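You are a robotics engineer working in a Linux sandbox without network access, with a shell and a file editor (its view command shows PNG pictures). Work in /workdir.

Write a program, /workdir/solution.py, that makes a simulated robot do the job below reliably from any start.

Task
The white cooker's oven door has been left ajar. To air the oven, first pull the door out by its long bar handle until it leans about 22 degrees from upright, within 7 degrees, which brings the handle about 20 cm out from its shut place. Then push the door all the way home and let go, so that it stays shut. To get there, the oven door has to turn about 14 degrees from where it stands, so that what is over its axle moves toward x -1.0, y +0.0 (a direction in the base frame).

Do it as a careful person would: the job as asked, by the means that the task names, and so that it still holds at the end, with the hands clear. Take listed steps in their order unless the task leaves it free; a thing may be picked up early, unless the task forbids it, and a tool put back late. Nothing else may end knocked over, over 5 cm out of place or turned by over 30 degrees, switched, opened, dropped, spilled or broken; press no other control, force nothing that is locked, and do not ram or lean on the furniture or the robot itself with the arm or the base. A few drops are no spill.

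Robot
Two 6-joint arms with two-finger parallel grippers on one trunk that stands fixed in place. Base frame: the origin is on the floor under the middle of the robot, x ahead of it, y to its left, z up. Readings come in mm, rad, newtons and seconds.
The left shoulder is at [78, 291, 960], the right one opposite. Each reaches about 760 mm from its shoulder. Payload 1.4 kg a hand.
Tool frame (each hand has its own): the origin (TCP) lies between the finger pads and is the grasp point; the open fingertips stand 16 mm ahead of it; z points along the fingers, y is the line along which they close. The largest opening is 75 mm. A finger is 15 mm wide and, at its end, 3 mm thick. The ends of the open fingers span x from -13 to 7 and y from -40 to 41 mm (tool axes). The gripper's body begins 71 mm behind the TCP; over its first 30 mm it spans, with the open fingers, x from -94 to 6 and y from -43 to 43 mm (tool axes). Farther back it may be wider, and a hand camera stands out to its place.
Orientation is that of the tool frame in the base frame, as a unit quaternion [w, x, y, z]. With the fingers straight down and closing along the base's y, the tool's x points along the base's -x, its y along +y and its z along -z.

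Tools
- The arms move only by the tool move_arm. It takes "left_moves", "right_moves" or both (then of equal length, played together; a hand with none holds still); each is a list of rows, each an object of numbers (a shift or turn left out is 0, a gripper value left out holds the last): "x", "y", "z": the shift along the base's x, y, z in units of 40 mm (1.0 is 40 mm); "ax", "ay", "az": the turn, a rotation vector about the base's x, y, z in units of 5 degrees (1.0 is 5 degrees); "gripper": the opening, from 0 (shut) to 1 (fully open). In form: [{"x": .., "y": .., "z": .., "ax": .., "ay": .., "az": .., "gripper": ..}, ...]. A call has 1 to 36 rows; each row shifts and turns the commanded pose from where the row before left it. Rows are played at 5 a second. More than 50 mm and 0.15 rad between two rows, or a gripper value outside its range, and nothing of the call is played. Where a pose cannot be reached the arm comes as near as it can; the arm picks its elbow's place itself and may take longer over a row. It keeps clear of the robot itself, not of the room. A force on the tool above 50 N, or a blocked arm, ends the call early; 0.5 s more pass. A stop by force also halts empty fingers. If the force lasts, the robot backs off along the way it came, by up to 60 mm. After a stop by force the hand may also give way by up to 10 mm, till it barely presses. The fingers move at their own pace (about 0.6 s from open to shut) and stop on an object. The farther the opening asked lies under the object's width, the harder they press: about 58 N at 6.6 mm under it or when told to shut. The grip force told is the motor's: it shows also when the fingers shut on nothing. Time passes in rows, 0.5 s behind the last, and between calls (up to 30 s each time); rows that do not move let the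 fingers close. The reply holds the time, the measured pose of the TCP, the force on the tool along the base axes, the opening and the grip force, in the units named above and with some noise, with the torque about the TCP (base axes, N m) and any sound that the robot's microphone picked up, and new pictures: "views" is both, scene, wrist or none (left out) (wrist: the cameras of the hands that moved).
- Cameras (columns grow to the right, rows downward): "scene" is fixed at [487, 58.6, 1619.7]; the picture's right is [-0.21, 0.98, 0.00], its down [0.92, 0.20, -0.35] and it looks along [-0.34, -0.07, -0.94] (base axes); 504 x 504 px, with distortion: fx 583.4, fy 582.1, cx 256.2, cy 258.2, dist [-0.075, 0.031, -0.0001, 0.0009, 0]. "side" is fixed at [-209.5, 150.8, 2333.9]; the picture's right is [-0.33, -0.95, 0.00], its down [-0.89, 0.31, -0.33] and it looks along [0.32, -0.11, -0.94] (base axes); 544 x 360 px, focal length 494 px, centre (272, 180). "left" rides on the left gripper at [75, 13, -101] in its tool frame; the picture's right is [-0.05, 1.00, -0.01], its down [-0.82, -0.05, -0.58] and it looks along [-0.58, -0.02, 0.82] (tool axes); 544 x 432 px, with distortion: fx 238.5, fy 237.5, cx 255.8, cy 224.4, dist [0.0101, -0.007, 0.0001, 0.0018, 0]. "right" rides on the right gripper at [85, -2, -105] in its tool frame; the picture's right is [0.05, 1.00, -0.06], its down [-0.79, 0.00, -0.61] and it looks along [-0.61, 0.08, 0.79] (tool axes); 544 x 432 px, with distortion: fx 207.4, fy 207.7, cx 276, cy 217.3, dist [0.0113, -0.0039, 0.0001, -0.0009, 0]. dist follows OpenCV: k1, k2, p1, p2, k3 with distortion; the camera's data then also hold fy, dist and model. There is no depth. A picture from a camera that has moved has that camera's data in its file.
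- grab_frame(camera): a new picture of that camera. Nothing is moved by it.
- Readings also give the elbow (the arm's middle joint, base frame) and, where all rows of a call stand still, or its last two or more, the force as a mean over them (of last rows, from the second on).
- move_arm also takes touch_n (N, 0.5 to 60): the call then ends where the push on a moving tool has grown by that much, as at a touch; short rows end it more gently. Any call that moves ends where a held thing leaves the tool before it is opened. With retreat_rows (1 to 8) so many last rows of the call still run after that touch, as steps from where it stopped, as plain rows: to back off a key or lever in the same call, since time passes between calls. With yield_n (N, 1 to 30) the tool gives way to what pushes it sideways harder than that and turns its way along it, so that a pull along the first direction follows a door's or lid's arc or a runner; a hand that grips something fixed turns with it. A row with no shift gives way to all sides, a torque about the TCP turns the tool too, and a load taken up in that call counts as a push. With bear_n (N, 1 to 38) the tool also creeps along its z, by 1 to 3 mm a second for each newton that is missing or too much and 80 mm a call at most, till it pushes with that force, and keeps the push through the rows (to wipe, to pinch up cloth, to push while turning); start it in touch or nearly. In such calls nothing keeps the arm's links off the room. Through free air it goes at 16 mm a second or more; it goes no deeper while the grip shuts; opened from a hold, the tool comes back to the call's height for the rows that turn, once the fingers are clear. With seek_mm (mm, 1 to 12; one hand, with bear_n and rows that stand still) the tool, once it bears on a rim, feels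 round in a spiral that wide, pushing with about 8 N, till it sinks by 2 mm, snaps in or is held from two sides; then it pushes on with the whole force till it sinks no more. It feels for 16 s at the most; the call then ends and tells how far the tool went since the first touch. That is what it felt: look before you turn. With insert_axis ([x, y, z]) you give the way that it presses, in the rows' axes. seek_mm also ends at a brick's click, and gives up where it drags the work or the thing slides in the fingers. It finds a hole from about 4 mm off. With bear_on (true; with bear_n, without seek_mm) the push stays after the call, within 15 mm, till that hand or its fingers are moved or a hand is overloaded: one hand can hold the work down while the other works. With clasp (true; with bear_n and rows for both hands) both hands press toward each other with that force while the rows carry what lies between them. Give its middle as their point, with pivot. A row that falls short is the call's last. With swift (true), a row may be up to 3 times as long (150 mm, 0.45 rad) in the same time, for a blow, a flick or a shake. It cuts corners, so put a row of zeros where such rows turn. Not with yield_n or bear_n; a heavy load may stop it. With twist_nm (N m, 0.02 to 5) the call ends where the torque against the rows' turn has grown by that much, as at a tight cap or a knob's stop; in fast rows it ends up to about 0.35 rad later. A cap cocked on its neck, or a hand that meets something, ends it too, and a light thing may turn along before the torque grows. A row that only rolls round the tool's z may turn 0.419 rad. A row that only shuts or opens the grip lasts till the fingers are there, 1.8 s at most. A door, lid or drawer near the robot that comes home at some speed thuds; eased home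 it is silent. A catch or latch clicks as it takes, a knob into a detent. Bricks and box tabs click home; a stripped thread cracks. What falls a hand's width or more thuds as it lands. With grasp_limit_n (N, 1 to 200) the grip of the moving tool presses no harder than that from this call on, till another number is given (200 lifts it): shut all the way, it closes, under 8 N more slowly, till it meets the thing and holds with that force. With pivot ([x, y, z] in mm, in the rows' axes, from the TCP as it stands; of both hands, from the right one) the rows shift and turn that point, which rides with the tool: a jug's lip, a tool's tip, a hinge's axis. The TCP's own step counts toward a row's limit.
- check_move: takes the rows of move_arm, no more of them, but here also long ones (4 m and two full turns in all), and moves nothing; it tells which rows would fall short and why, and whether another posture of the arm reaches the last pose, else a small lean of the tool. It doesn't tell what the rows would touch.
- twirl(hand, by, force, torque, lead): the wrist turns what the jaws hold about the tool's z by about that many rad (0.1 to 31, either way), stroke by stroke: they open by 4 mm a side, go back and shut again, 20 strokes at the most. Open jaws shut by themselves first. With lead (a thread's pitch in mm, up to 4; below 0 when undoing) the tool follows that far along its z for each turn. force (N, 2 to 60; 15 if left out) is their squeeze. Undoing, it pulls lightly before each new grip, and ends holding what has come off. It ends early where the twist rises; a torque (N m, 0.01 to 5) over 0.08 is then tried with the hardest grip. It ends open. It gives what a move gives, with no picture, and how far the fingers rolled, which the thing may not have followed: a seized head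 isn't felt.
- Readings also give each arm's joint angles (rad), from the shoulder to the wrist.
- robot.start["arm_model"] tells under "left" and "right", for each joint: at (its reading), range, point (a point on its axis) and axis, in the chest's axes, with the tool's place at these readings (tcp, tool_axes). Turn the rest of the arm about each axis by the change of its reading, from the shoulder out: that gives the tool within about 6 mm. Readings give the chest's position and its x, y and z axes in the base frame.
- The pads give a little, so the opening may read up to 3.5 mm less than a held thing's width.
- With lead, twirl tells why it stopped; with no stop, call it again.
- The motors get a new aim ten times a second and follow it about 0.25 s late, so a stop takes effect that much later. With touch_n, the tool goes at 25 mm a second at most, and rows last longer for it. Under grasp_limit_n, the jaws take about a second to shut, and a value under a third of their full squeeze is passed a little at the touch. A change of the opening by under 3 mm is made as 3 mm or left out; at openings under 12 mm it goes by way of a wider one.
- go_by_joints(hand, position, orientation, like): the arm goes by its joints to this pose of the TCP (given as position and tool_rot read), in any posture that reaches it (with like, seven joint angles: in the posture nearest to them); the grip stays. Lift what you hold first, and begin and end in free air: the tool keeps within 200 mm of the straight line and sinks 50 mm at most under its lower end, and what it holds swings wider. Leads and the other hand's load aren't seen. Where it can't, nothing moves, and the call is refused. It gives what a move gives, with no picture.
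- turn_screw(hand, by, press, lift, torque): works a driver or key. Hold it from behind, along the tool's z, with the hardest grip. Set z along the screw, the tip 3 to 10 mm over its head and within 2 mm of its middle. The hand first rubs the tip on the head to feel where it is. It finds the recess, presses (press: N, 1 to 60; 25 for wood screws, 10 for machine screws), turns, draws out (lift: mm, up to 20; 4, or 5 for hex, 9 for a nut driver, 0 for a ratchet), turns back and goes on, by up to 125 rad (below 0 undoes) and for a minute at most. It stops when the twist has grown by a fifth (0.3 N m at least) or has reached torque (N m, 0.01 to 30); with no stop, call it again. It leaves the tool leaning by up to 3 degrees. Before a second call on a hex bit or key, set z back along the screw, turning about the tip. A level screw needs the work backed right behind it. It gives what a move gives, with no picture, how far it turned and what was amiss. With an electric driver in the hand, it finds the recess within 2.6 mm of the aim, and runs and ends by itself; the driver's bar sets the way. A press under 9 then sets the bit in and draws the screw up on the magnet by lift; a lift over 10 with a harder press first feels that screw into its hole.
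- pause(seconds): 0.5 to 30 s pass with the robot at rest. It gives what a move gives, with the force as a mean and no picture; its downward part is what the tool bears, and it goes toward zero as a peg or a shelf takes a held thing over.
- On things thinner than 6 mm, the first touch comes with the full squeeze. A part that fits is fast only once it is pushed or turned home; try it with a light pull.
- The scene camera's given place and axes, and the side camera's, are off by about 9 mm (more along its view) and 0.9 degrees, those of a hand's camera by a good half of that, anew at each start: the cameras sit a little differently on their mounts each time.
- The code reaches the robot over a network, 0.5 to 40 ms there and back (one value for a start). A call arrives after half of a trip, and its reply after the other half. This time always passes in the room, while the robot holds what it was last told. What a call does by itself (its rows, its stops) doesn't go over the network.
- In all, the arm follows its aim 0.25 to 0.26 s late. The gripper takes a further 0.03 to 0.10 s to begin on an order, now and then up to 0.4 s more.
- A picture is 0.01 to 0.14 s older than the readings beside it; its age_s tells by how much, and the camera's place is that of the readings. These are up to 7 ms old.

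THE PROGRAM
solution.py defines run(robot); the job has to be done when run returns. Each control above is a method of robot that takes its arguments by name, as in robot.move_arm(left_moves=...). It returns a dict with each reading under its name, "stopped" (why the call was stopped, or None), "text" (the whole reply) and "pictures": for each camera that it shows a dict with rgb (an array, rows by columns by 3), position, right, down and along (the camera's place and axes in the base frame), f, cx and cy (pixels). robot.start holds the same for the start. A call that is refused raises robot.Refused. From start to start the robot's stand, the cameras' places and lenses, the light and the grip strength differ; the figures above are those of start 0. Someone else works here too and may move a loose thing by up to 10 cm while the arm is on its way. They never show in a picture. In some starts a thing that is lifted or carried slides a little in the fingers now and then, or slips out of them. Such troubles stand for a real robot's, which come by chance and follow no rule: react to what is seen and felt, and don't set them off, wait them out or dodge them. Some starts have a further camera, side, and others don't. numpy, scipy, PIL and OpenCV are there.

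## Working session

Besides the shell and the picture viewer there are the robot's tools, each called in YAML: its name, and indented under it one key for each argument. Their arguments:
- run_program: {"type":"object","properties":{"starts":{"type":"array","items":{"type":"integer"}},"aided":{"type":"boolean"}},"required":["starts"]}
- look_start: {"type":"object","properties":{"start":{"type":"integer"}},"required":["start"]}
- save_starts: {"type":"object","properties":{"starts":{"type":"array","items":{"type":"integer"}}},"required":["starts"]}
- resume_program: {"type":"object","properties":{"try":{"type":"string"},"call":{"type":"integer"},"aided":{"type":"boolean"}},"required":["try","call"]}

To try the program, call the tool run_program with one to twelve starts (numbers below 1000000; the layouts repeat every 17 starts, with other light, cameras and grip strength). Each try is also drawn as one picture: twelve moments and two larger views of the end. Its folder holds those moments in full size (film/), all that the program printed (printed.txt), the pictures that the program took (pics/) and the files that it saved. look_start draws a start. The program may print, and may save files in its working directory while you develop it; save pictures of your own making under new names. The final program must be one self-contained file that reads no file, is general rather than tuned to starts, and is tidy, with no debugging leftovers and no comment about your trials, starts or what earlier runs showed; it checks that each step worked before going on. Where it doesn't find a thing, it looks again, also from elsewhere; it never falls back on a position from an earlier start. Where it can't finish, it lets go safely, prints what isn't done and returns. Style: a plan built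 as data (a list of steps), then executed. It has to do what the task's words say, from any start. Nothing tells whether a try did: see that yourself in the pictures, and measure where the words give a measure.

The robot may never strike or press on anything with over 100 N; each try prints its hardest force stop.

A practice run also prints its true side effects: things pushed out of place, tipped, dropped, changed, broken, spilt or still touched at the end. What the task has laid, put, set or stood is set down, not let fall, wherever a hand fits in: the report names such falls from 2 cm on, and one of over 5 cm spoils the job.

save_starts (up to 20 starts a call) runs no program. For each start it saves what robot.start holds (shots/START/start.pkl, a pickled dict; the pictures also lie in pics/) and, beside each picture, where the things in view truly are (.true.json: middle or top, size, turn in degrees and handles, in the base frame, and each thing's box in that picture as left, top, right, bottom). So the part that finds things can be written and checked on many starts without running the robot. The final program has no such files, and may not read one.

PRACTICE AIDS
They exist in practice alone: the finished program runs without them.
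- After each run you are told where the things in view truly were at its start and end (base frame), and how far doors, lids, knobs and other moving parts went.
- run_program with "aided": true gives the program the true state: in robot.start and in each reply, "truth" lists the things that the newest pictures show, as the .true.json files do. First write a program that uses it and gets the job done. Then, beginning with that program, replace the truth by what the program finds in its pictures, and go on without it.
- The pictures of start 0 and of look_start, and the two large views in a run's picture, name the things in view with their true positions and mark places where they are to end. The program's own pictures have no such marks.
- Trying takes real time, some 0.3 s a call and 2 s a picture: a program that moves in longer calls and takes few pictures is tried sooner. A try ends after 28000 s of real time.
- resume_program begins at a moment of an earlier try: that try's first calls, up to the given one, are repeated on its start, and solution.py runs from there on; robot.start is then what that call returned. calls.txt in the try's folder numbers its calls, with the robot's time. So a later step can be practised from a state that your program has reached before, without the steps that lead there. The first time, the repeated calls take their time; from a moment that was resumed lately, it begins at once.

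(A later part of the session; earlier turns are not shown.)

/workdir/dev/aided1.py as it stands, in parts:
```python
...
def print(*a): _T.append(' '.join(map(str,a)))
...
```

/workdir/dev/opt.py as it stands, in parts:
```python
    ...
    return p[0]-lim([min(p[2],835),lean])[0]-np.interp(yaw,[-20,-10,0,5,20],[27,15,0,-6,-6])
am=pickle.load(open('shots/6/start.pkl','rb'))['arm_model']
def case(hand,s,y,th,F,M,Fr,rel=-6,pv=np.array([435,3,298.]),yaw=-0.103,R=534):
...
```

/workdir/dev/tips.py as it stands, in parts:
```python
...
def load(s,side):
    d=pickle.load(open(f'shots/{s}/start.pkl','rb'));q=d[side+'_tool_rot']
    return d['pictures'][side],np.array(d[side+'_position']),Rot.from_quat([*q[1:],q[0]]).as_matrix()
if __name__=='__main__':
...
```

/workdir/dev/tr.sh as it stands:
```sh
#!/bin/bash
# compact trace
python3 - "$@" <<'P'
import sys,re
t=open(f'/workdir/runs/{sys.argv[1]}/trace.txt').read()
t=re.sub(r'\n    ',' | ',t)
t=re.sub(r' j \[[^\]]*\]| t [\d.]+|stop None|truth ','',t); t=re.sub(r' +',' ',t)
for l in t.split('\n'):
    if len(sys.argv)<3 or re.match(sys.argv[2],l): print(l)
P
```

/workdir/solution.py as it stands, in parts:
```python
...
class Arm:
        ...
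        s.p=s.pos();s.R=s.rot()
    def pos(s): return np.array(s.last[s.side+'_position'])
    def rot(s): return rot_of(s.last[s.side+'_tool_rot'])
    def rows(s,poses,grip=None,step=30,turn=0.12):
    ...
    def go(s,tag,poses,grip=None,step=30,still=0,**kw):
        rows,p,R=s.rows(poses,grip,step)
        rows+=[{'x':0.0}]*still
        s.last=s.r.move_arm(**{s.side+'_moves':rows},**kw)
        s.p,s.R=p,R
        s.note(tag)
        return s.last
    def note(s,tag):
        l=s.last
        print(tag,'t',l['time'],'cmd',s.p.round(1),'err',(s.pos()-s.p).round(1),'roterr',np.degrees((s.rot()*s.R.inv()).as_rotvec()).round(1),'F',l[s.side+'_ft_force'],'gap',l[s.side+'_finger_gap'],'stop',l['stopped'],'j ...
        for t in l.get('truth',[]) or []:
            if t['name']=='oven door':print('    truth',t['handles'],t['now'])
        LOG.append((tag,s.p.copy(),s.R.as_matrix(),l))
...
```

```bash
cd /workdir; dev/tr.sh 004_start5 'open |up |above'; cat > dev/main.py <<'E'
"""Air an oven: pull its door out by the bar handle, then push it home and let go.

The hand cameras find the bar as a white stripe over the floor and the fingertips
feel its height. Both hands take it from above, since the soft wrists give way
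under the door's friction and the robot's own shelf leaves little room to make up
for that. Lengths are in mm, forces in N and door and hand leans in degrees.
"""
import re
from collections import namedtuple

import cv2
import numpy as np
from scipy import ndimage
from scipy.optimize import least_squares
from scipy.spatial.transform import Rotation

# The task's door angles, from upright.
AJAR, AIRED, TOLERANCE = 8.0, 22.0, 7.0

# The make of cooker, roughly.
BAR_RADIUS = 11.2
SWING_PER_HEIGHT = 2 / 3    # radius of the bar's arc, per height of the bar
BAR_LEAD = 5.75             # angle by which the bar stands ahead of the door

# The robot.
STIFFNESS = np.array([80, 80, 80, 10, 10, 10.0])    # N m / rad, shoulder to wrist
FULL_GAP, TIP_AHEAD = 75.0, 16.0
FINGER_OUTLINE = np.array([[-26, 0, -10], [-7, 0, 16], [6, 0, 16], [6, 1.5, 16], [6, 7, -12]])

# The hold.
HANDS_APART = 245.0
HOLD_ABOVE = 3.0            # TCP over the bar's middle
FEEL_GAP, STRADDLE_GAP = 14.0, 40.0
SHELF_CLEARANCE = 8.0
MOST_FORCE = 26.0           # of one hand, along the door's arc
ATTEMPTS = 4

# The plan view: what a camera looking straight down would see, short of the fingers.
PLAN_SCALE = 300.0
PLAN_ACROSS = np.arange(-0.75, 0.6, 1 / PLAN_SCALE)
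PLAN_ALONG = np.arange(-0.2, 0.48, 2 / PLAN_SCALE)

AHEAD, LEFT, UP = np.eye(3)

Pose = namedtuple("Pose", "place turn")
Bar = namedtuple("Bar", "place inward radius")
Sighting = namedtuple("Sighting", "tcp eye ray half_angle inward")


class Failure(Exception):
    """A step did not work."""


def unit(vector):
    return vector / np.linalg.norm(vector)


def about(axis, degrees):
    return Rotation.from_rotvec(axis * np.radians(degrees))


def between(a, b, share):
    swing = Rotation.from_rotvec((b.turn * a.turn.inv()).as_rotvec() * share)
    return Pose(a.place + (b.place - a.place) * share, swing * a.turn)


def leaning(inward, lean):
    """The direction that leans from upright toward the robot by this angle."""
    return about(np.cross(inward, UP), lean).apply(UP)


# ---------------------------------------------------------------- seeing

def project(picture, rays):
    """Pixels (column, row) of rays given in base axes."""
    seen = rays @ np.array([picture["right"], picture["down"], picture["along"]]).T
    depth = np.maximum(seen[..., 2], 1e-3)
    x, y = seen[..., 0] / depth, seen[..., 1] / depth
    k1, k2, p1, p2, k3 = picture.get("dist", np.zeros(5))
    r2 = x * x + y * y
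    gain = 1 + r2 * (k1 + r2 * (k2 + r2 * k3))
    x, y = (x * gain + 2 * p1 * x * y + p2 * (r2 + 2 * x * x),
            y * gain + 2 * p2 * x * y + p1 * (r2 + 2 * y * y))
    return np.stack([picture["cx"] + picture["f"] * x,
                     picture["cy"] + picture.get("fy", picture["f"]) * y], -1).astype(np.float32)


def fit_camera_shift(picture, pose, gap):
    """How far a hand camera sits from its given place (tool axes), judged by the
    dark outlines of the two fingertips, and how well these matched (0 to 1)."""
    level = np.log(picture["rgb"].mean(axis=2) + 12).astype(np.float32)
    slopes = np.dstack([ndimage.gaussian_filter(level, 1.2, order=o) for o in ((0, 1), (1, 0))])
    rays, normals = [], []
    for side in (1, -1):
        outline = (FINGER_OUTLINE + [0, gap / 2, 0]) * [1, side, 1]
        corners = pose.place + pose.turn.apply(outline) - picture["position"]
        strokes = np.diff(project(picture, corners), axis=0)
        for a, b, stroke, count in zip(corners, corners[1:], strokes, (12, 6, 3, 12)):
            rays += [a + (b - a) * (i + 0.5) / count for i in range(count)]
            normals += [side * unit(np.array([stroke[1], -stroke[0]]))] * count
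    best = np.zeros(3)
    for span, step in ((18, 1.5), (2, 0.4)):
        ticks = np.arange(-span, span + step / 2, step)
        shifts = best + np.stack(np.meshgrid(ticks, ticks, ticks), -1).reshape(-1, 3)
        pixels = project(picture, np.array(rays) - pose.turn.apply(shifts)[:, None])
        rise = (cv2.remap(slopes, pixels, None, cv2.INTER_LINEAR) * np.array(normals)).sum(axis=2)
        match = np.tanh(rise / 0.25).mean(axis=1)
        best = shifts[match.argmax()]
    return best, match.max()


class PlanView:
    """A picture's whiteness, redrawn so that the cooker's front edges run down it.
    A line is the pair (slope, offset) that gives PLAN_ACROSS from PLAN_ALONG."""

    def __init__(self, picture, inward, along):
        rays = PLAN_ACROSS[None, :, None] * inward + PLAN_ALONG[:, None, None] * along - UP
        pixels = project(picture, rays)
        whiteness = picture["rgb"].min(axis=2).astype(np.float32)
        self.seen = ((pixels > 1) & (pixels < np.array(whiteness.shape[::-1]) - 2)).all(axis=2)
        self.image = cv2.remap(whiteness, pixels, None, cv2.INTER_LINEAR,
                               borderMode=cv2.BORDER_REPLICATE)
        self.white = np.percentile(self.image[self.seen], 97)

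    @staticmethod
    def beside(image, line, offsets):
        """An image's values, row by row, at these pixel offsets from a line."""
        columns = (np.polyval(line, PLAN_ALONG) - PLAN_ACROSS[0])[:, None] * PLAN_SCALE + offsets
        pixels = np.dstack([columns, np.indices(columns.shape)[0]]).astype(np.float32)
        return cv2.remap(image.astype(np.float32), pixels, None, cv2.INTER_LINEAR)

    def edges(self):
        """Long edges of white things, nearest to the robot first, as (sign, line).
        The sign is 1 where white begins and -1 where it ends."""
        level = np.log(self.image + 0.06 * self.white + 1)
        votes = np.tanh(ndimage.gaussian_filter(level, (0.7, 1.3), order=(0, 1)) / 0.11) * self.seen
        lines = [np.array([s, -s * PLAN_ALONG.mean()]) for s in np.arange(-0.3, 0.3, 0.005)]
        offsets = PLAN_ACROSS * PLAN_SCALE
        scores = np.array([self.beside(votes, line, offsets).sum(axis=0)
                           / np.maximum(self.beside(self.seen, line, offsets).sum(axis=0), 50)
                           for line in lines])
        found = []
        for sign in (1, -1):
            best = (sign * scores).max(axis=0)
            for peak in np.flatnonzero((best > 0.5) & (best == ndimage.maximum_filter1d(best, 9))):
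                rough = lines[np.argmax(sign * scores[:, peak])] + [0, PLAN_ACROSS[peak]]
                line = self.sharpen(rough, sign)
                if line is not None:
                    found.append((peak, sign, line))
        return [edge[1:] for edge in sorted(found, key=lambda edge: edge[0])]

    def sharpen(self, line, sign):
        """The edge near a rough line, to a fraction of a pixel, or None."""
        offsets = np.arange(-4, 4.1, 0.5)
        for _ in range(3):
            strip = self.beside(self.image, line, offsets)
            rise = np.maximum(sign * np.diff(strip, axis=1), 0) ** 2
            miss = rise @ (offsets[1:] - 0.25) / (rise.sum(axis=1) + 1e-6)
            dark, light = (strip[:, 0], strip[:, -1])[::sign]
            good = ((self.beside(self.seen, line, offsets).min(axis=1) > 0.99)
                    & (light > 1.3 * dark + 4) & (abs(miss) < 2))
            if good.sum() < 30 or np.percentile(light[good], 75) < 0.4 * self.white:
                return None
            across = np.polyval(line, PLAN_ALONG) + miss / PLAN_SCALE
            line = np.polyfit(PLAN_ALONG[good], across[good], 1, w=1 / np.hypot(0.6, miss[good]))
        return line


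def sight_bar(picture, hand, inward, nearest, farthest):
    """The bar in a hand's picture, or None. It is the first white stripe from the
    robot's side, with floor on both sides of it and the white door beyond."""
    along = hand.outward * np.cross(inward, UP)
    edges = PlanView(picture, inward, along).edges()
    while edges and edges[0][0] < 0:
        edges.pop(0)
    if [sign for sign, _ in edges[:3]] != [1, -1, 1]:
        return None
    lines = [line for _, line in edges[:2]]
    normal = unit(sum(unit(inward - slope * along + offset * UP) for slope, offset in lines))
    run = unit(np.cross(UP, normal))
    ray = np.cross(run, normal)
    rims = [np.polyval(line, 0.2) * inward + 0.2 * along - UP for line in lines]
    front, back = (np.arctan2(rim @ normal, rim @ ray) for rim in rims)
    half_angle = (back - front) / 2
    parallel = abs(lines[0][0] - lines[1][0]) < 0.04
    if not (parallel and nearest * half_angle < BAR_RADIUS < farthest * half_angle):
        return None
    eye = picture["position"] + hand.pose.turn.apply(hand.camera_shift)
    return Sighting(hand.pose.place, eye, ray, half_angle, np.cross(run, UP))


def locate_bar(sightings):
    """The bar abreast of the last sighting's TCP, or None if the sightings disagree.
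    The fit allows for a hand that truly leans a few degrees from how it is read."""
    last = sightings[-1]

    def flat(vector):
        return complex(-vector[2], vector @ last.inward)

    def misfit(guess):
        below, ahead, radius, tilt = guess
        errors = [(radius / BAR_RADIUS - 1) / 0.035, tilt / 0.04]
        for seen in sightings:
            view = ((complex(below, ahead) - flat(seen.tcp - last.tcp)) * np.exp(1j * tilt)
                    - flat(seen.eye - seen.tcp))
            aside = np.array([flat(seen.ray).imag, 0])[0]
            bearing = np.angle(view) - np.arcsin(aside)
            errors += [bearing / (0.006 if seen is last else 0.015),
                       (abs(view) * np.sin(seen.half_angle) / radius - 1) / 0.012]
        return errors

    first = flat(last.eye + last.ray * BAR_RADIUS / last.half_angle - last.tcp)
    fit = least_squares(misfit, [first.real, first.imag, BAR_RADIUS, 0.0])
    if fit.cost > 12:
        return None
    return Bar(last.tcp - UP * fit.x[0] + last.inward * fit.x[1], last.inward, fit.x[2])


# ---------------------------------------------------------------- moving

class Hand:
    """One arm: its readings, the pose it was last told (aim) and its kinematics."""

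    def __init__(self, side, start):
        self.side = side
        self.outward = 1 if side == "left" else -1
        model = {key: np.array(value) for key, value in start["arm_model"][side].items()}
        chest = np.array(start["chest axes"])
        self.movable = np.ptp(model["range"], axis=1) > 0
        self.model_joints = model["at"][self.movable]
        self.model_axes = [unit(axis) for axis in model["axis"][self.movable] @ chest]
        self.model_points = model["point"][self.movable] @ chest
        self.model_tcp = model["tcp"] @ chest
        self.read(start)
        self.aim = self.pose
        self.camera = self.pose.turn.inv().apply(start["pictures"][side]["position"] - self.pose.place)
        self.camera_shift, self.camera_match = np.zeros(3), 0.3
        self.bar = None

    def read(self, reply):
        w, x, y, z = reply[self.side + "_tool_rot"]
        self.pose = Pose(np.array(reply[self.side + "_position"]), Rotation.from_quat([x, y, z, w]))
        self.joints = np.array(reply[self.side + "_joint angles"])[self.movable]
        self.gap = reply[self.side + "_finger_gap"]
        self.pointing = self.pose.turn.apply(UP)

    def calibrate(self, picture):
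        """Take the camera's place from this picture if it shows the fingertips better."""
        if self.camera_match < 0.5 and self.gap > FULL_GAP - 5:
            shift, match = fit_camera_shift(picture, self.pose, self.gap)
            if match > self.camera_match:
                self.camera_shift, self.camera_match = shift, match

    def across_bar(self, inward, lean):
        """Fingers down and closing across the bar, camera outward, wrist toward the robot."""
        x, z = self.outward * np.cross(UP, inward), -leaning(inward, lean)
        return Rotation.from_matrix(np.column_stack([x, np.cross(z, x), z]))

    def over_bar(self, height, lean):
        """The pose that points at the bar from this far away."""
        return Pose(self.bar.place + leaning(self.bar.inward, lean) * height,
                    self.across_bar(self.bar.inward, lean))

    def rows(self, path):
        rows = []
        for a, b in zip([self.aim] + path, path):
            turn = (b.turn * a.turn.inv()).as_rotvec(degrees=True)
            values = np.r_[(b.place - a.place) / 40, turn / 5].tolist()
            rows.append(dict(zip(("x", "y", "z", "ax", "ay", "az"), values)))
        return rows

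    def chain(self, joints):
        """The model's pose and its Jacobian (m and rad) at these joint angles."""
        turn, shift, axes, points = Rotation.identity(), np.zeros(3), [], []
        for axis, point, angle in zip(self.model_axes, self.model_points, joints - self.model_joints):
            axes.append(turn.apply(axis))
            points.append(turn.apply(point) + shift)
            step = Rotation.from_rotvec(axes[-1] * angle)
            turn, shift = step * turn, step.apply(shift - points[-1]) + points[-1]
        place = turn.apply(self.model_tcp) + shift
        return Pose(place, turn), np.hstack([np.cross(axes, place - np.array(points)) / 1000, axes]).T

    def pose_at(self, joints):
        now, then = self.chain(self.joints)[0], self.chain(joints)[0]
        return Pose(self.pose.place + then.place - now.place,
                    then.turn * now.turn.inv() * self.pose.turn)

    def joints_at(self, pose):
        joints = self.joints
        for _ in range(5):
            reached = self.pose_at(joints)
            error = np.r_[(pose.place - reached.place) / 1000,
                          (pose.turn * reached.turn.inv()).as_rotvec()]
            joints = joints + np.linalg.lstsq(self.chain(joints)[1], error, rcond=1e-3)[0]
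        return joints

    def force_along(self, motion):
        """The force that the strained joints put into a motion (1 m of it, and its rad)."""
        torques = STIFFNESS * (self.joints_at(self.aim) - self.joints)
        return torques @ np.linalg.lstsq(self.chain(self.joints)[1], motion, rcond=1e-3)[0]

    def straining(self, pose, wrench, shares):
        """The aims at which the soft arm stands at a pose and exerts these shares of a wrench."""
        joints = self.joints_at(pose)
        give = self.chain(joints)[1].T @ wrench / STIFFNESS
        return [self.pose_at(joints + give * share) for share in shares]


class Arms:
    """Both hands, moved by absolute poses given as {hand: pose}."""

    def __init__(self, robot):
        self.robot = robot
        self.left, self.right = self.hands = [Hand(side, robot.start) for side in ("left", "right")]

    def reach(self, paths):
        """How many leading poses of these paths, {hand: poses}, can be taken."""
        text = self.robot.check_move(**{hand.side + "_moves": hand.rows(path)
                                        for hand, path in paths.items()})["text"]
        short = [int(row) - 1 for row in re.findall(r"fall short: rows? (\d+)", text)]
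        return min(short + [len(path) for path in paths.values()])

    @staticmethod
    def paths(goals, pace=30):
        """Straight paths to the goals, in rows of at most pace mm."""
        count = max(max(np.linalg.norm(goal.place - hand.aim.place) / pace,
                        (goal.turn * hand.aim.turn.inv()).magnitude() / 0.12)
                    for hand, goal in goals.items())
        count = int(np.clip(np.ceil(count), 1, 36))
        return {hand: [between(hand.aim, goal, (i + 1) / count) for i in range(count)]
                for hand, goal in goals.items()}

    def can_move(self, goals):
        paths = self.paths(goals)
        return self.reach(paths) == min(map(len, paths.values()))

    def play(self, paths, gaps=None):
        moves = {hand.side + "_moves": hand.rows(path) for hand, path in paths.items()}
        for hand, gap in (gaps or {}).items():
            moves[hand.side + "_moves"][0]["gripper"] = float(np.clip(gap / FULL_GAP, 0, 1))
        reply = self.robot.move_arm(**moves)
        short = [int(row) for row in re.findall(r"out of reach[^:]*: rows? (\d+)", reply["text"])]
        for hand in self.hands:
            hand.read(reply)
        for hand, path in paths.items():
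            if reply["stopped"]:
                hand.aim = hand.pose
            elif short:
                hand.aim = between(([hand.aim] + path)[min(short) - 1], path[min(short) - 1], 0.5)
            else:
                hand.aim = path[-1]
        if reply["stopped"]:
            raise Failure(f"the arm stopped: {reply['stopped']}")
        return reply

    def move(self, goals, pace=30):
        if not self.can_move(goals):
            raise Failure("a pose is out of reach")
        return self.play(self.paths(goals, pace))

    def settle(self, goals, pace=10):
        """Move, then make up for what the joints' friction leaves of the way."""
        self.move(goals, pace)
        for _ in range(3):
            misses = {hand: goal.place - hand.pose.place for hand, goal in goals.items()}
            worst = max(np.linalg.norm(miss) for miss in misses.values())
            if worst > 18:
                raise Failure("something holds a hand off its place")
            if worst < 2:
                return
            self.move({hand: Pose(hand.aim.place + miss, hand.aim.turn)
                       for hand, miss in misses.items()}, pace)

    def set_gaps(self, gaps):
        """Bring the fingers to these openings, {hand: mm}, and wait for them."""
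        self.play({hand: [hand.aim] * 3 for hand in gaps}, gaps)

    def picture(self, hand):
        reply = self.robot.grab_frame(camera=hand.side)
        if hand.side + "_position" in reply:
            hand.read(reply)
        return reply["pictures"][hand.side]

    def look_pose(self, hand, eye, inward, leans):
        """The first reachable pose, of these leans, with the camera abreast of eye."""
        for lean in leans:
            turn = hand.across_bar(inward, lean)
            pose = Pose(eye - turn.apply((hand.camera + hand.camera_shift) * [0, 1, 1]), turn)
            if self.can_move({hand: pose}):
                return pose
        return None


class Door:
    """The door's hinge, reckoned from where the bar is while the door is ajar."""

    def __init__(self, place, inward):
        self.inward, self.axis = inward, np.cross(inward, UP)
        self.radius = SWING_PER_HEIGHT * place[2]
        self.hinge = place - leaning(inward, AJAR + BAR_LEAD) * self.radius

    def angle(self, place):
        spoke = place - self.hinge
        return np.degrees(np.arctan2(-spoke @ self.inward, spoke[2])) - BAR_LEAD

    def outward(self, place):
        return unit(np.cross(self.axis, place - self.hinge))

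    def swung(self, pose, degrees):
        swing = about(self.axis, degrees)
        return Pose(self.hinge + swing.apply(pose.place - self.hinge), swing * pose.turn)


# ---------------------------------------------------------------- the job

class Job:
    """The steps, and what they have found out. Each raises Failure if it did not work."""

    def __init__(self, robot):
        self.arms = Arms(robot)
        for hand in self.arms.hands:
            hand.calibrate(robot.start["pictures"][hand.side])
        self.free_height = min(hand.pose.place[2] for hand in self.arms.hands)
        self.bar = self.door = None
        self.angle = self.widest = AJAR
        self.holding = []
        self.aired = self.shut = False

    def look(self, hand, eye, inward, leans, nearest, farthest):
        """Look for the bar from one place; a Sighting or None."""
        pose = self.arms.look_pose(hand, eye, inward, leans)
        if pose is None:
            return None
        self.arms.move({hand: pose})
        picture = self.arms.picture(hand)
        hand.calibrate(picture)
        return sight_bar(picture, hand, inward, nearest, farthest)

    def find_bar(self):
        """Search from above with the left camera until two views agree on the bar."""
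        left, right = self.arms.hands
        self.arms.move({hand: Pose(np.array([300, 200 * hand.outward, self.free_height]),
                                   hand.across_bar(AHEAD, 12)) for hand in (left, right)})
        leans = (12, 20, 28, 36)
        for y in (200, 60):
            for x in (420, 375, 465, 330, 510, 285):
                eye = np.array([x, y, self.free_height - left.camera[2]])
                first = self.look(left, eye, AHEAD, leans, 170, 420)
                if first is None:
                    continue
                aside = -45 if first.ray[0] < -0.22 else 45
                second = self.look(left, eye + AHEAD * aside, AHEAD, leans, 170, 420)
                self.bar = second and locate_bar([first, second])
                if self.bar:
                    if self.door:
                        self.angle = self.door.angle(self.bar.place)
                    return
        raise Failure("the bar handle is not to be seen")

    def hover(self):
        """Bring each hand close over its own place on the bar. Where the bar is near the
        shelf, the places move toward that end of it which lies farther off."""
        run = np.cross(UP, self.bar.inward)
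        ahead = self.bar.place - run * self.bar.place[1] / run[1]
        cramped = np.clip((385 - ahead[0]) / 40, 0, 1)
        middle = min(10 + cramped * np.clip(1250 * run[0], -30, 125),
                     self.bar.place[1] + 60 - HANDS_APART / 2)
        self.arms.set_gaps(dict.fromkeys(self.arms.hands, FEEL_GAP))
        for hand in self.arms.hands:
            place = ahead + run * (middle + hand.outward * HANDS_APART / 2)
            hand.bar = self.bar._replace(place=place)
            sightings = []
            self.close_in(hand, sightings, 245, (80, 115, 45), (12, 20, 28, 36))
            self.close_in(hand, sightings, 157, (30, 38), np.array([0, 4]) + max(self.angle - AJAR, 0))

    def close_in(self, hand, sightings, height, offsets, leans):
        """Renew hand.bar by a view from this height over it and beyond it, in the door's axes."""
        inward = hand.bar.inward
        for offset in offsets:
            eye = (hand.bar.place + leaning(inward, self.angle) * height
                   + leaning(inward, self.angle - 90) * offset)
            seen = self.look(hand, eye, inward, leans, 0.75 * height, 1.35 * height)
            bar = seen and locate_bar(sightings + [seen])
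            if bar:
                sightings.append(seen)
                hand.bar = bar
                return
        raise Failure(f"the {hand.side} camera does not see the bar")

    def feel_bar(self):
        """Lower the nearly shut fingertips until they sit on the bar, to learn its height."""
        lean = self.angle + BAR_LEAD
        seat = TIP_AHEAD + np.sqrt(BAR_RADIUS ** 2 - (FEEL_GAP / 2 - 1) ** 2)
        feeling = list(self.arms.hands)
        self.arms.settle({hand: hand.over_bar(seat + 14, lean) for hand in feeling})
        for _ in range(10):
            before = {hand: hand.pose.place for hand in feeling}
            self.arms.move({hand: Pose(hand.aim.place + hand.pointing * 5, hand.aim.turn)
                            for hand in feeling}, 3)
            for hand in list(feeling):
                sunk = (hand.pose.place - before[hand]) @ hand.pointing
                behind = (hand.aim.place - hand.pose.place) @ hand.pointing
                if behind > 10 and sunk < 2.5:
                    felt = hand.pose.place + hand.pointing * seat
                    deeper = (felt - hand.bar.place) @ hand.pointing
                    if abs(deeper) > 16:
                        raise Failure(f"the {hand.side} hand met something other than the bar")
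                    hand.bar = hand.bar._replace(place=hand.bar.place + hand.pointing * deeper)
                    feeling.remove(hand)
            if not feeling:
                self.arms.move({hand: hand.over_bar(seat + 4, lean) for hand in self.arms.hands}, 10)
                return
        raise Failure("the fingertips did not meet the bar")

    def grip_bar(self):
        """Straddle the bar, leaning clear of the door's top edge, and take hold."""
        hands = self.arms.hands
        self.arms.set_gaps(dict.fromkeys(hands, STRADDLE_GAP))
        self.arms.settle({hand: hand.over_bar(HOLD_ABOVE, self.angle + BAR_LEAD) for hand in hands})
        self.holding = list(hands)
        self.regrip(-2)
        left, right = (hand.pose.place for hand in hands)
        if self.door is None:
            self.door = Door((left + right) / 2, unit(np.cross(left - right, UP)))
        self.follow_door()

    def regrip(self, lean):
        """Loosen the fingers round the bar, take this lean from the door, and grip again."""
        self.arms.set_gaps({hand: 2 * hand.bar.radius + 6 for hand in self.holding})
        self.arms.settle({hand: hand.over_bar(HOLD_ABOVE, self.angle + lean) for hand in self.holding})
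        self.arms.set_gaps(dict.fromkeys(self.holding, 0))
        if not all(map(self.holds, self.holding)):
            raise Failure("the fingers did not close on the bar")

    @staticmethod
    def holds(hand):
        return -6 < hand.gap - 2 * hand.bar.radius < 4

    def follow_door(self):
        """Read the door's angle off the hands; a hand that has lost the bar is taken away."""
        for hand in [hand for hand in self.holding if not self.holds(hand)]:
            print(f"The {hand.side} hand lost the bar.")
            self.holding.remove(hand)
            self.lift([hand])
        if not self.holding:
            raise Failure("the bar slipped out of the fingers")
        for hand in self.holding:
            hand.bar = hand.bar._replace(place=hand.pose.place + hand.pointing * HOLD_ABOVE)
        self.angle = np.mean([self.door.angle(hand.pose.place) for hand in self.holding])

    def room(self, hand):
        """Degrees that the door may open before this hand comes too near the robot."""
        steps = np.arange(36) * 0.15
        free = self.arms.reach({hand: [self.door.swung(hand.pose, step) for step in steps]})
        return steps[max(free - 1, 0)] - np.degrees(SHELF_CLEARANCE / self.door.radius)

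    def door_force(self):
        """What the hands together pull the door out with; a push is below zero."""
        spin = self.door.axis * 1000 / self.door.radius
        return sum(hand.force_along(np.r_[self.door.outward(hand.pose.place), spin])
                   for hand in self.holding)

    def swing(self, degrees):
        """Lead the door on by an angle, keeping up the force that it has taken so far.
        What one hand has no room to strain for is left to the next."""
        way = np.sign(degrees)
        wanted = max(way * self.door_force(), 0)
        shares, goals = np.linspace(0, 1, 12), {}
        for index, hand in enumerate(self.holding):
            force = min(wanted / (len(self.holding) - index), MOST_FORCE)
            # In a pull the pads' hold on the round bar takes some torque off the wrist.
            torque = np.clip(0.08 * way * force, 0, 0.7)
            wrench = np.r_[self.door.outward(hand.pose.place) * way * force, self.door.axis * torque]
            aims = hand.straining(self.door.swung(hand.pose, degrees), wrench, shares)
            free = self.arms.reach({hand: aims})
            goals[hand] = aims[free - 1] if free else hand.aim
            wanted -= force * shares[max(free - 1, 0)]
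        reply = self.arms.play(self.arms.paths(goals, 8))
        self.follow_door()
        return reply

    def relax(self):
        """Take the strain out of the arms, so that nothing springs when the fingers open."""
        for _ in range(2):
            self.arms.play(self.arms.paths({hand: hand.pose for hand in self.holding}, 15))

    def pull_open(self):
        """Pull the door out to the airing angle, or as near to it as there is room for."""
        if self.aired:
            return
        stalls = 0
        for _ in range(30):
            rooms = {hand: self.room(hand) for hand in self.holding}
            self.holding.sort(key=rooms.get)
            step = min(2.5, AIRED + 0.4 - self.angle, *rooms.values())
            if step < 0.25 or stalls > 5:
                break
            before = self.angle
            self.swing(step)
            stalls = stalls + 1 if self.angle - before < 0.1 else 0
        self.relax()
        self.follow_door()
        self.widest = max(self.widest, self.angle)
        print(f"The door leans {self.angle:.1f} degrees.")
        self.aired = abs(self.widest - AIRED) < TOLERANCE
        if not self.aired:
            raise Failure("the door did not come out far enough")

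    def push_back(self):
        """Bring the door back near ajar, and there lean the hands away from the hob."""
        for _ in range(20):
            if self.angle < AJAR + 3:
                self.relax()
                self.follow_door()
                self.regrip(15)
                return
            self.swing(-2.5)
        raise Failure("the door does not go back")

    def push_home(self):
        """Push until the catch clicks or the door stands against its frame."""
        for _ in range(24):
            before = self.angle
            clicked = "click" in str(self.swing(-1.5).get("heard"))
            stands = before - self.angle < 0.4 and -self.door_force() > 0.85 * MOST_FORCE * len(self.holding)
            if clicked or stands:
                if clicked:
                    self.swing(-1.0)
                self.relax()
                self.follow_door()
                if not clicked and self.angle > 2:
                    raise Failure("the door sticks short of its frame")
                print(f"The door is home, {self.widest - self.angle:.1f} degrees back from its widest.")
                return
        raise Failure("the door does not come home")

    def let_go(self):
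        """Open the fingers and draw them off the bar."""
        hands, self.holding = self.holding, []
        self.arms.set_gaps(dict.fromkeys(hands, STRADDLE_GAP))
        if min(hand.gap for hand in hands) < STRADDLE_GAP - 8:
            raise Failure("the fingers did not open")
        self.lift(hands)

    def lift(self, hands):
        """Draw hands back along their fingers until they are off the bar, then up."""
        self.arms.play(self.arms.paths({hand: Pose(hand.pose.place - hand.pointing * 45, hand.pose.turn)
                                        for hand in hands}, 12))
        self.arms.play(self.arms.paths({hand: Pose(np.r_[hand.aim.place[:2], self.free_height], hand.aim.turn)
                                        for hand in hands}))

    def check_shut(self):
        """See that the bar has stayed where it was let go."""
        hand = max(self.arms.hands, key=lambda hand: -round(self.door.angle(hand.bar.place) / 3))
        left_at = hand.bar.place
        self.close_in(hand, [], 230, (45, 70, 20), (12, 20, 28, 36))
        if (left_at - hand.bar.place) @ self.door.inward > 20:
            raise Failure("the door came open again")
        self.shut = True

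    def withdraw(self):
        """Bring both hands back over the gap between the robot and the cooker."""
        self.arms.move({hand: Pose(np.array([300, 200 * hand.outward, self.free_height]),
                                   hand.across_bar(AHEAD, 12)) for hand in self.arms.hands})

    def get_clear(self):
        """After a failure: let go without a jolt and rise into free air."""
        if self.holding:
            self.relax()
            self.let_go()
        low = [hand for hand in self.arms.hands if hand.pose.place[2] < self.free_height - 25]
        if low:
            self.lift(low)
        for hand in self.arms.hands:
            hand.aim = hand.pose


PLAN = [
    ("find the bar handle", Job.find_bar),
    ("bring both hands over it", Job.hover),
    ("feel its height", Job.feel_bar),
    ("grip it", Job.grip_bar),
    ("pull the door out", Job.pull_open),
    ("push the door back", Job.push_back),
    ("push the door home", Job.push_home),
    ("let go", Job.let_go),
    ("see that the door stays shut", Job.check_shut),
    ("take the hands away", Job.withdraw),
]


def run(robot):
    job = Job(robot)

    def attempt(steps):
        for name, step in steps:
            try:
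                step(job)
            except (Failure, robot.Refused) as trouble:
                print(f"Could not {name}: {trouble}.")
                return False
        return True

    for _ in range(ATTEMPTS):
        if attempt(PLAN) or not attempt([("get the hands clear", Job.get_clear)]) or job.shut:
            break
    undone = [what for what, done in (("airing the oven", job.aired), ("shutting the door", job.shut))
              if not done]
    print("Not done: " + ", ".join(undone) + "." if undone else "The oven is aired and its door is shut.")
E
cat > dev/wrap.py <<'E'

# ---- development logging
import pickle as _pk, sys as _sys, builtins as _b
_run=run
def run(robot):
    LOG=[];T=[];J=[]
    _init=Job.__init__
    def init(s,r): J.append(s);_init(s,r);T.append('cal '+str([(h.camera_shift.round(1),round(h.camera_match,2)) for h in s.arms.hands]))
    Job.__init__=init
    def where():
        f=_sys._getframe(2);n=[]
        while f:
            if isinstance(f.f_locals.get('self'),Job):n.append(f.f_code.co_name)
            f=f.f_back
        return '/'.join(n[::-1])
    _play=Arms.play
    def play(s,paths,gaps=None):
        r=_play(s,paths,gaps);j=J[0]
        tr=[t['now'] for t in r.get('truth',[]) if t['name']=='oven door']
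        line='%s t%.0f'%(where(),r['time'])
        if j.door and j.holding: line+=' est%.1f F%.0f'%(np.mean([j.door.angle(h.pose.place) for h in j.holding]),j.door_force())
        if tr: line+=' true%.1f'%tr[0]
        for h in paths:
            line+=' | %s %s e%s ln%.0f g%.1f F%s'%(h.side[0],h.pose.place.round().astype(int),(h.pose.place-h.aim.place).round().astype(int),np.degrees(np.arctan2(h.pointing[0],-h.pointing[2])),h.gap,np.round(r[h.side+'_ft_force']).astype(int))
        line+=' '+str(r.get('heard',''))+''.join(v for k,v in r.items() if 'reach' in k)
        T.append(re.sub(r'\[ +','[',re.sub(' +',' ',line)));return r
    Arms.play=play
    g=globals();_sb=sight_bar;_lb=locate_bar
    def sb(picture,hand,inward,a,b):
        o=_sb(picture,hand,inward,a,b);LOG.append((where(),picture,hand.side,hand.pose.place,hand.pose.turn.as_matrix(),hand.camera_shift,inward,a,b,o is not None))
        T.append('  sight '+hand.side+(' none' if o is None else ' D%.0f ang%.1f yaw%.1f'%(BAR_RADIUS/np.sin(o.half_angle),np.degrees(np.arcsin(o.ray@o.inward)),np.degrees(np.arcsin(o.inward[1])))));return o
    def lb(s):
        o=_lb(s);T.append('  locate '+('none' if o is None else '%s r%.2f'%(o.place.round(1),o.radius)));return o
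    g['sight_bar']=sb;g['locate_bar']=lb
    for i,(n,f) in enumerate(PLAN):
        if f.__name__=='feel_bar':
            def fb(j,f=f):
                a=[h.bar.place for h in j.arms.hands];f(j);T.append('  felt-seen '+str([round(float((h.bar.place-p)[2]),1) for h,p in zip(j.arms.hands,a)]))
            PLAN[i]=(n,fb)
    try:_run(robot)
    finally:
        _pk.dump(LOG,open('sights.pkl','wb'));open('trace.txt','w').write('\n'.join(T)+'\n')
E
cat dev/main.py dev/wrap.py > solution.py; python3 -c "import solution"
```

```text
open cmd [327.3 86.3 761.7] err [ 9.8 -9.2 4.2] roterr [-0.3 -1.2 -3.6] F [0.7, -1.0, -0.2] gap 41.1 | [[337.0, 105.0, 772.0]] 16.2
up cmd [309.1 86.9 818.9] err [-0.7 -0.2 -3.7] roterr [-0.1 -0.6 -3.7] F [3.4, -1.3, -1.3] gap 41.1 | [[337.0, 105.0, 772.0]] 16.2
above cmd [334.1 86.1 898.9] err [-1.3 1.2 0. ] roterr [-1.1 -1.3 -3.3] F [-3.5, 3.0, -1.6] gap 41.1 | [[337.0, 105.0, 772.0]] 16.2
```

run_program:
  starts: [6,8]
  aided: true

```text
start 6: the program ran to its end; ended at 109 s after 248 calls; force stops 0; side effects: none; picture: runs/006_start6/film.png
truly, at the start (base frame, mm): oven door middle [412.0, 5.0, 585.0], turned to 8.0 degrees (shut 0.0, open 88.0); dutch oven lid middle [611.0, -213.0, 1038.0], turned -96.0 degrees; dutch oven middle [611.0, -213.0, 960.0], turned -61.0 degrees; flask lid middle [644.0, 484.0, 937.0], turned -96.0 degrees
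truly, at the end (base frame, mm): oven door middle [452.0, 1.0, 585.0], turned to -0.0 degrees (shut 0.0, open 88.0); dutch oven middle [611.0, -213.0, 960.0], turned -61.0 degrees; dutch oven lid middle [611.0, -213.0, 1038.0], turned -96.0 degrees; black pasta pot middle [834.0, 141.0, 992.0], turned -96.0 degrees; steamer inset middle [831.0, 132.0, 1061.0], turned -106.0 degrees; flask lid middle [644.0, 484.0, 937.0], turned -96.0 degrees
truly, parts that move: oven door turns from 0 (shut) to 88 (open) degrees: 8 at the start, -0 to 17.1 on the way, -0 at the end; narrow base cabinet door turns from 0 (shut) to 100 (open) degrees: 0 at the start, 0 to 0 on the way, 0 at the end; upper oven rack slides from 0 (shut) to 273 (open) mm: 0 at the start, 0 to 0 on the way, 0 at the end
The door leans 16.9 degrees.
The door is home, 16.7 degrees back from its widest.
Could not see that the door stays shut: the left camera does not see the bar.
Could not bring both hands over it: the left camera does not see the bar.
Could not bring both hands over it: the left camera does not see the bar.
Could not bring both hands over it: the left camera does not see the bar.
Not done: shutting the door.

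start 8: the program ran to its end; ended at 78 s after 132 calls; force stops 0; side effects: none; picture: runs/006_start8/film.png
truly, at the start (base frame, mm): oven door middle [509.0, 15.0, 615.0], turned to 8.0 degrees (shut 0.0, open 88.0); dutch oven middle [741.0, -198.0, 1015.0], turned -56.0 degrees; dutch oven lid middle [741.0, -198.0, 1096.0], turned -91.0 degrees
truly, at the end (base frame, mm): oven door middle [552.0, 14.0, 616.0], turned to 0.0 degrees (shut 0.0, open 88.0); dutch oven middle [741.0, -198.0, 1015.0], turned -56.0 degrees; dutch oven lid middle [741.0, -198.0, 1096.0], turned -91.0 degrees
truly, parts that move: oven door turns from 0 (shut) to 88 (open) degrees: 8 at the start, -0 to 17.7 on the way, 0 at the end
The door leans 17.7 degrees.
The door is home, 17.6 degrees back from its widest.
The oven is aired and its door is shut.
```

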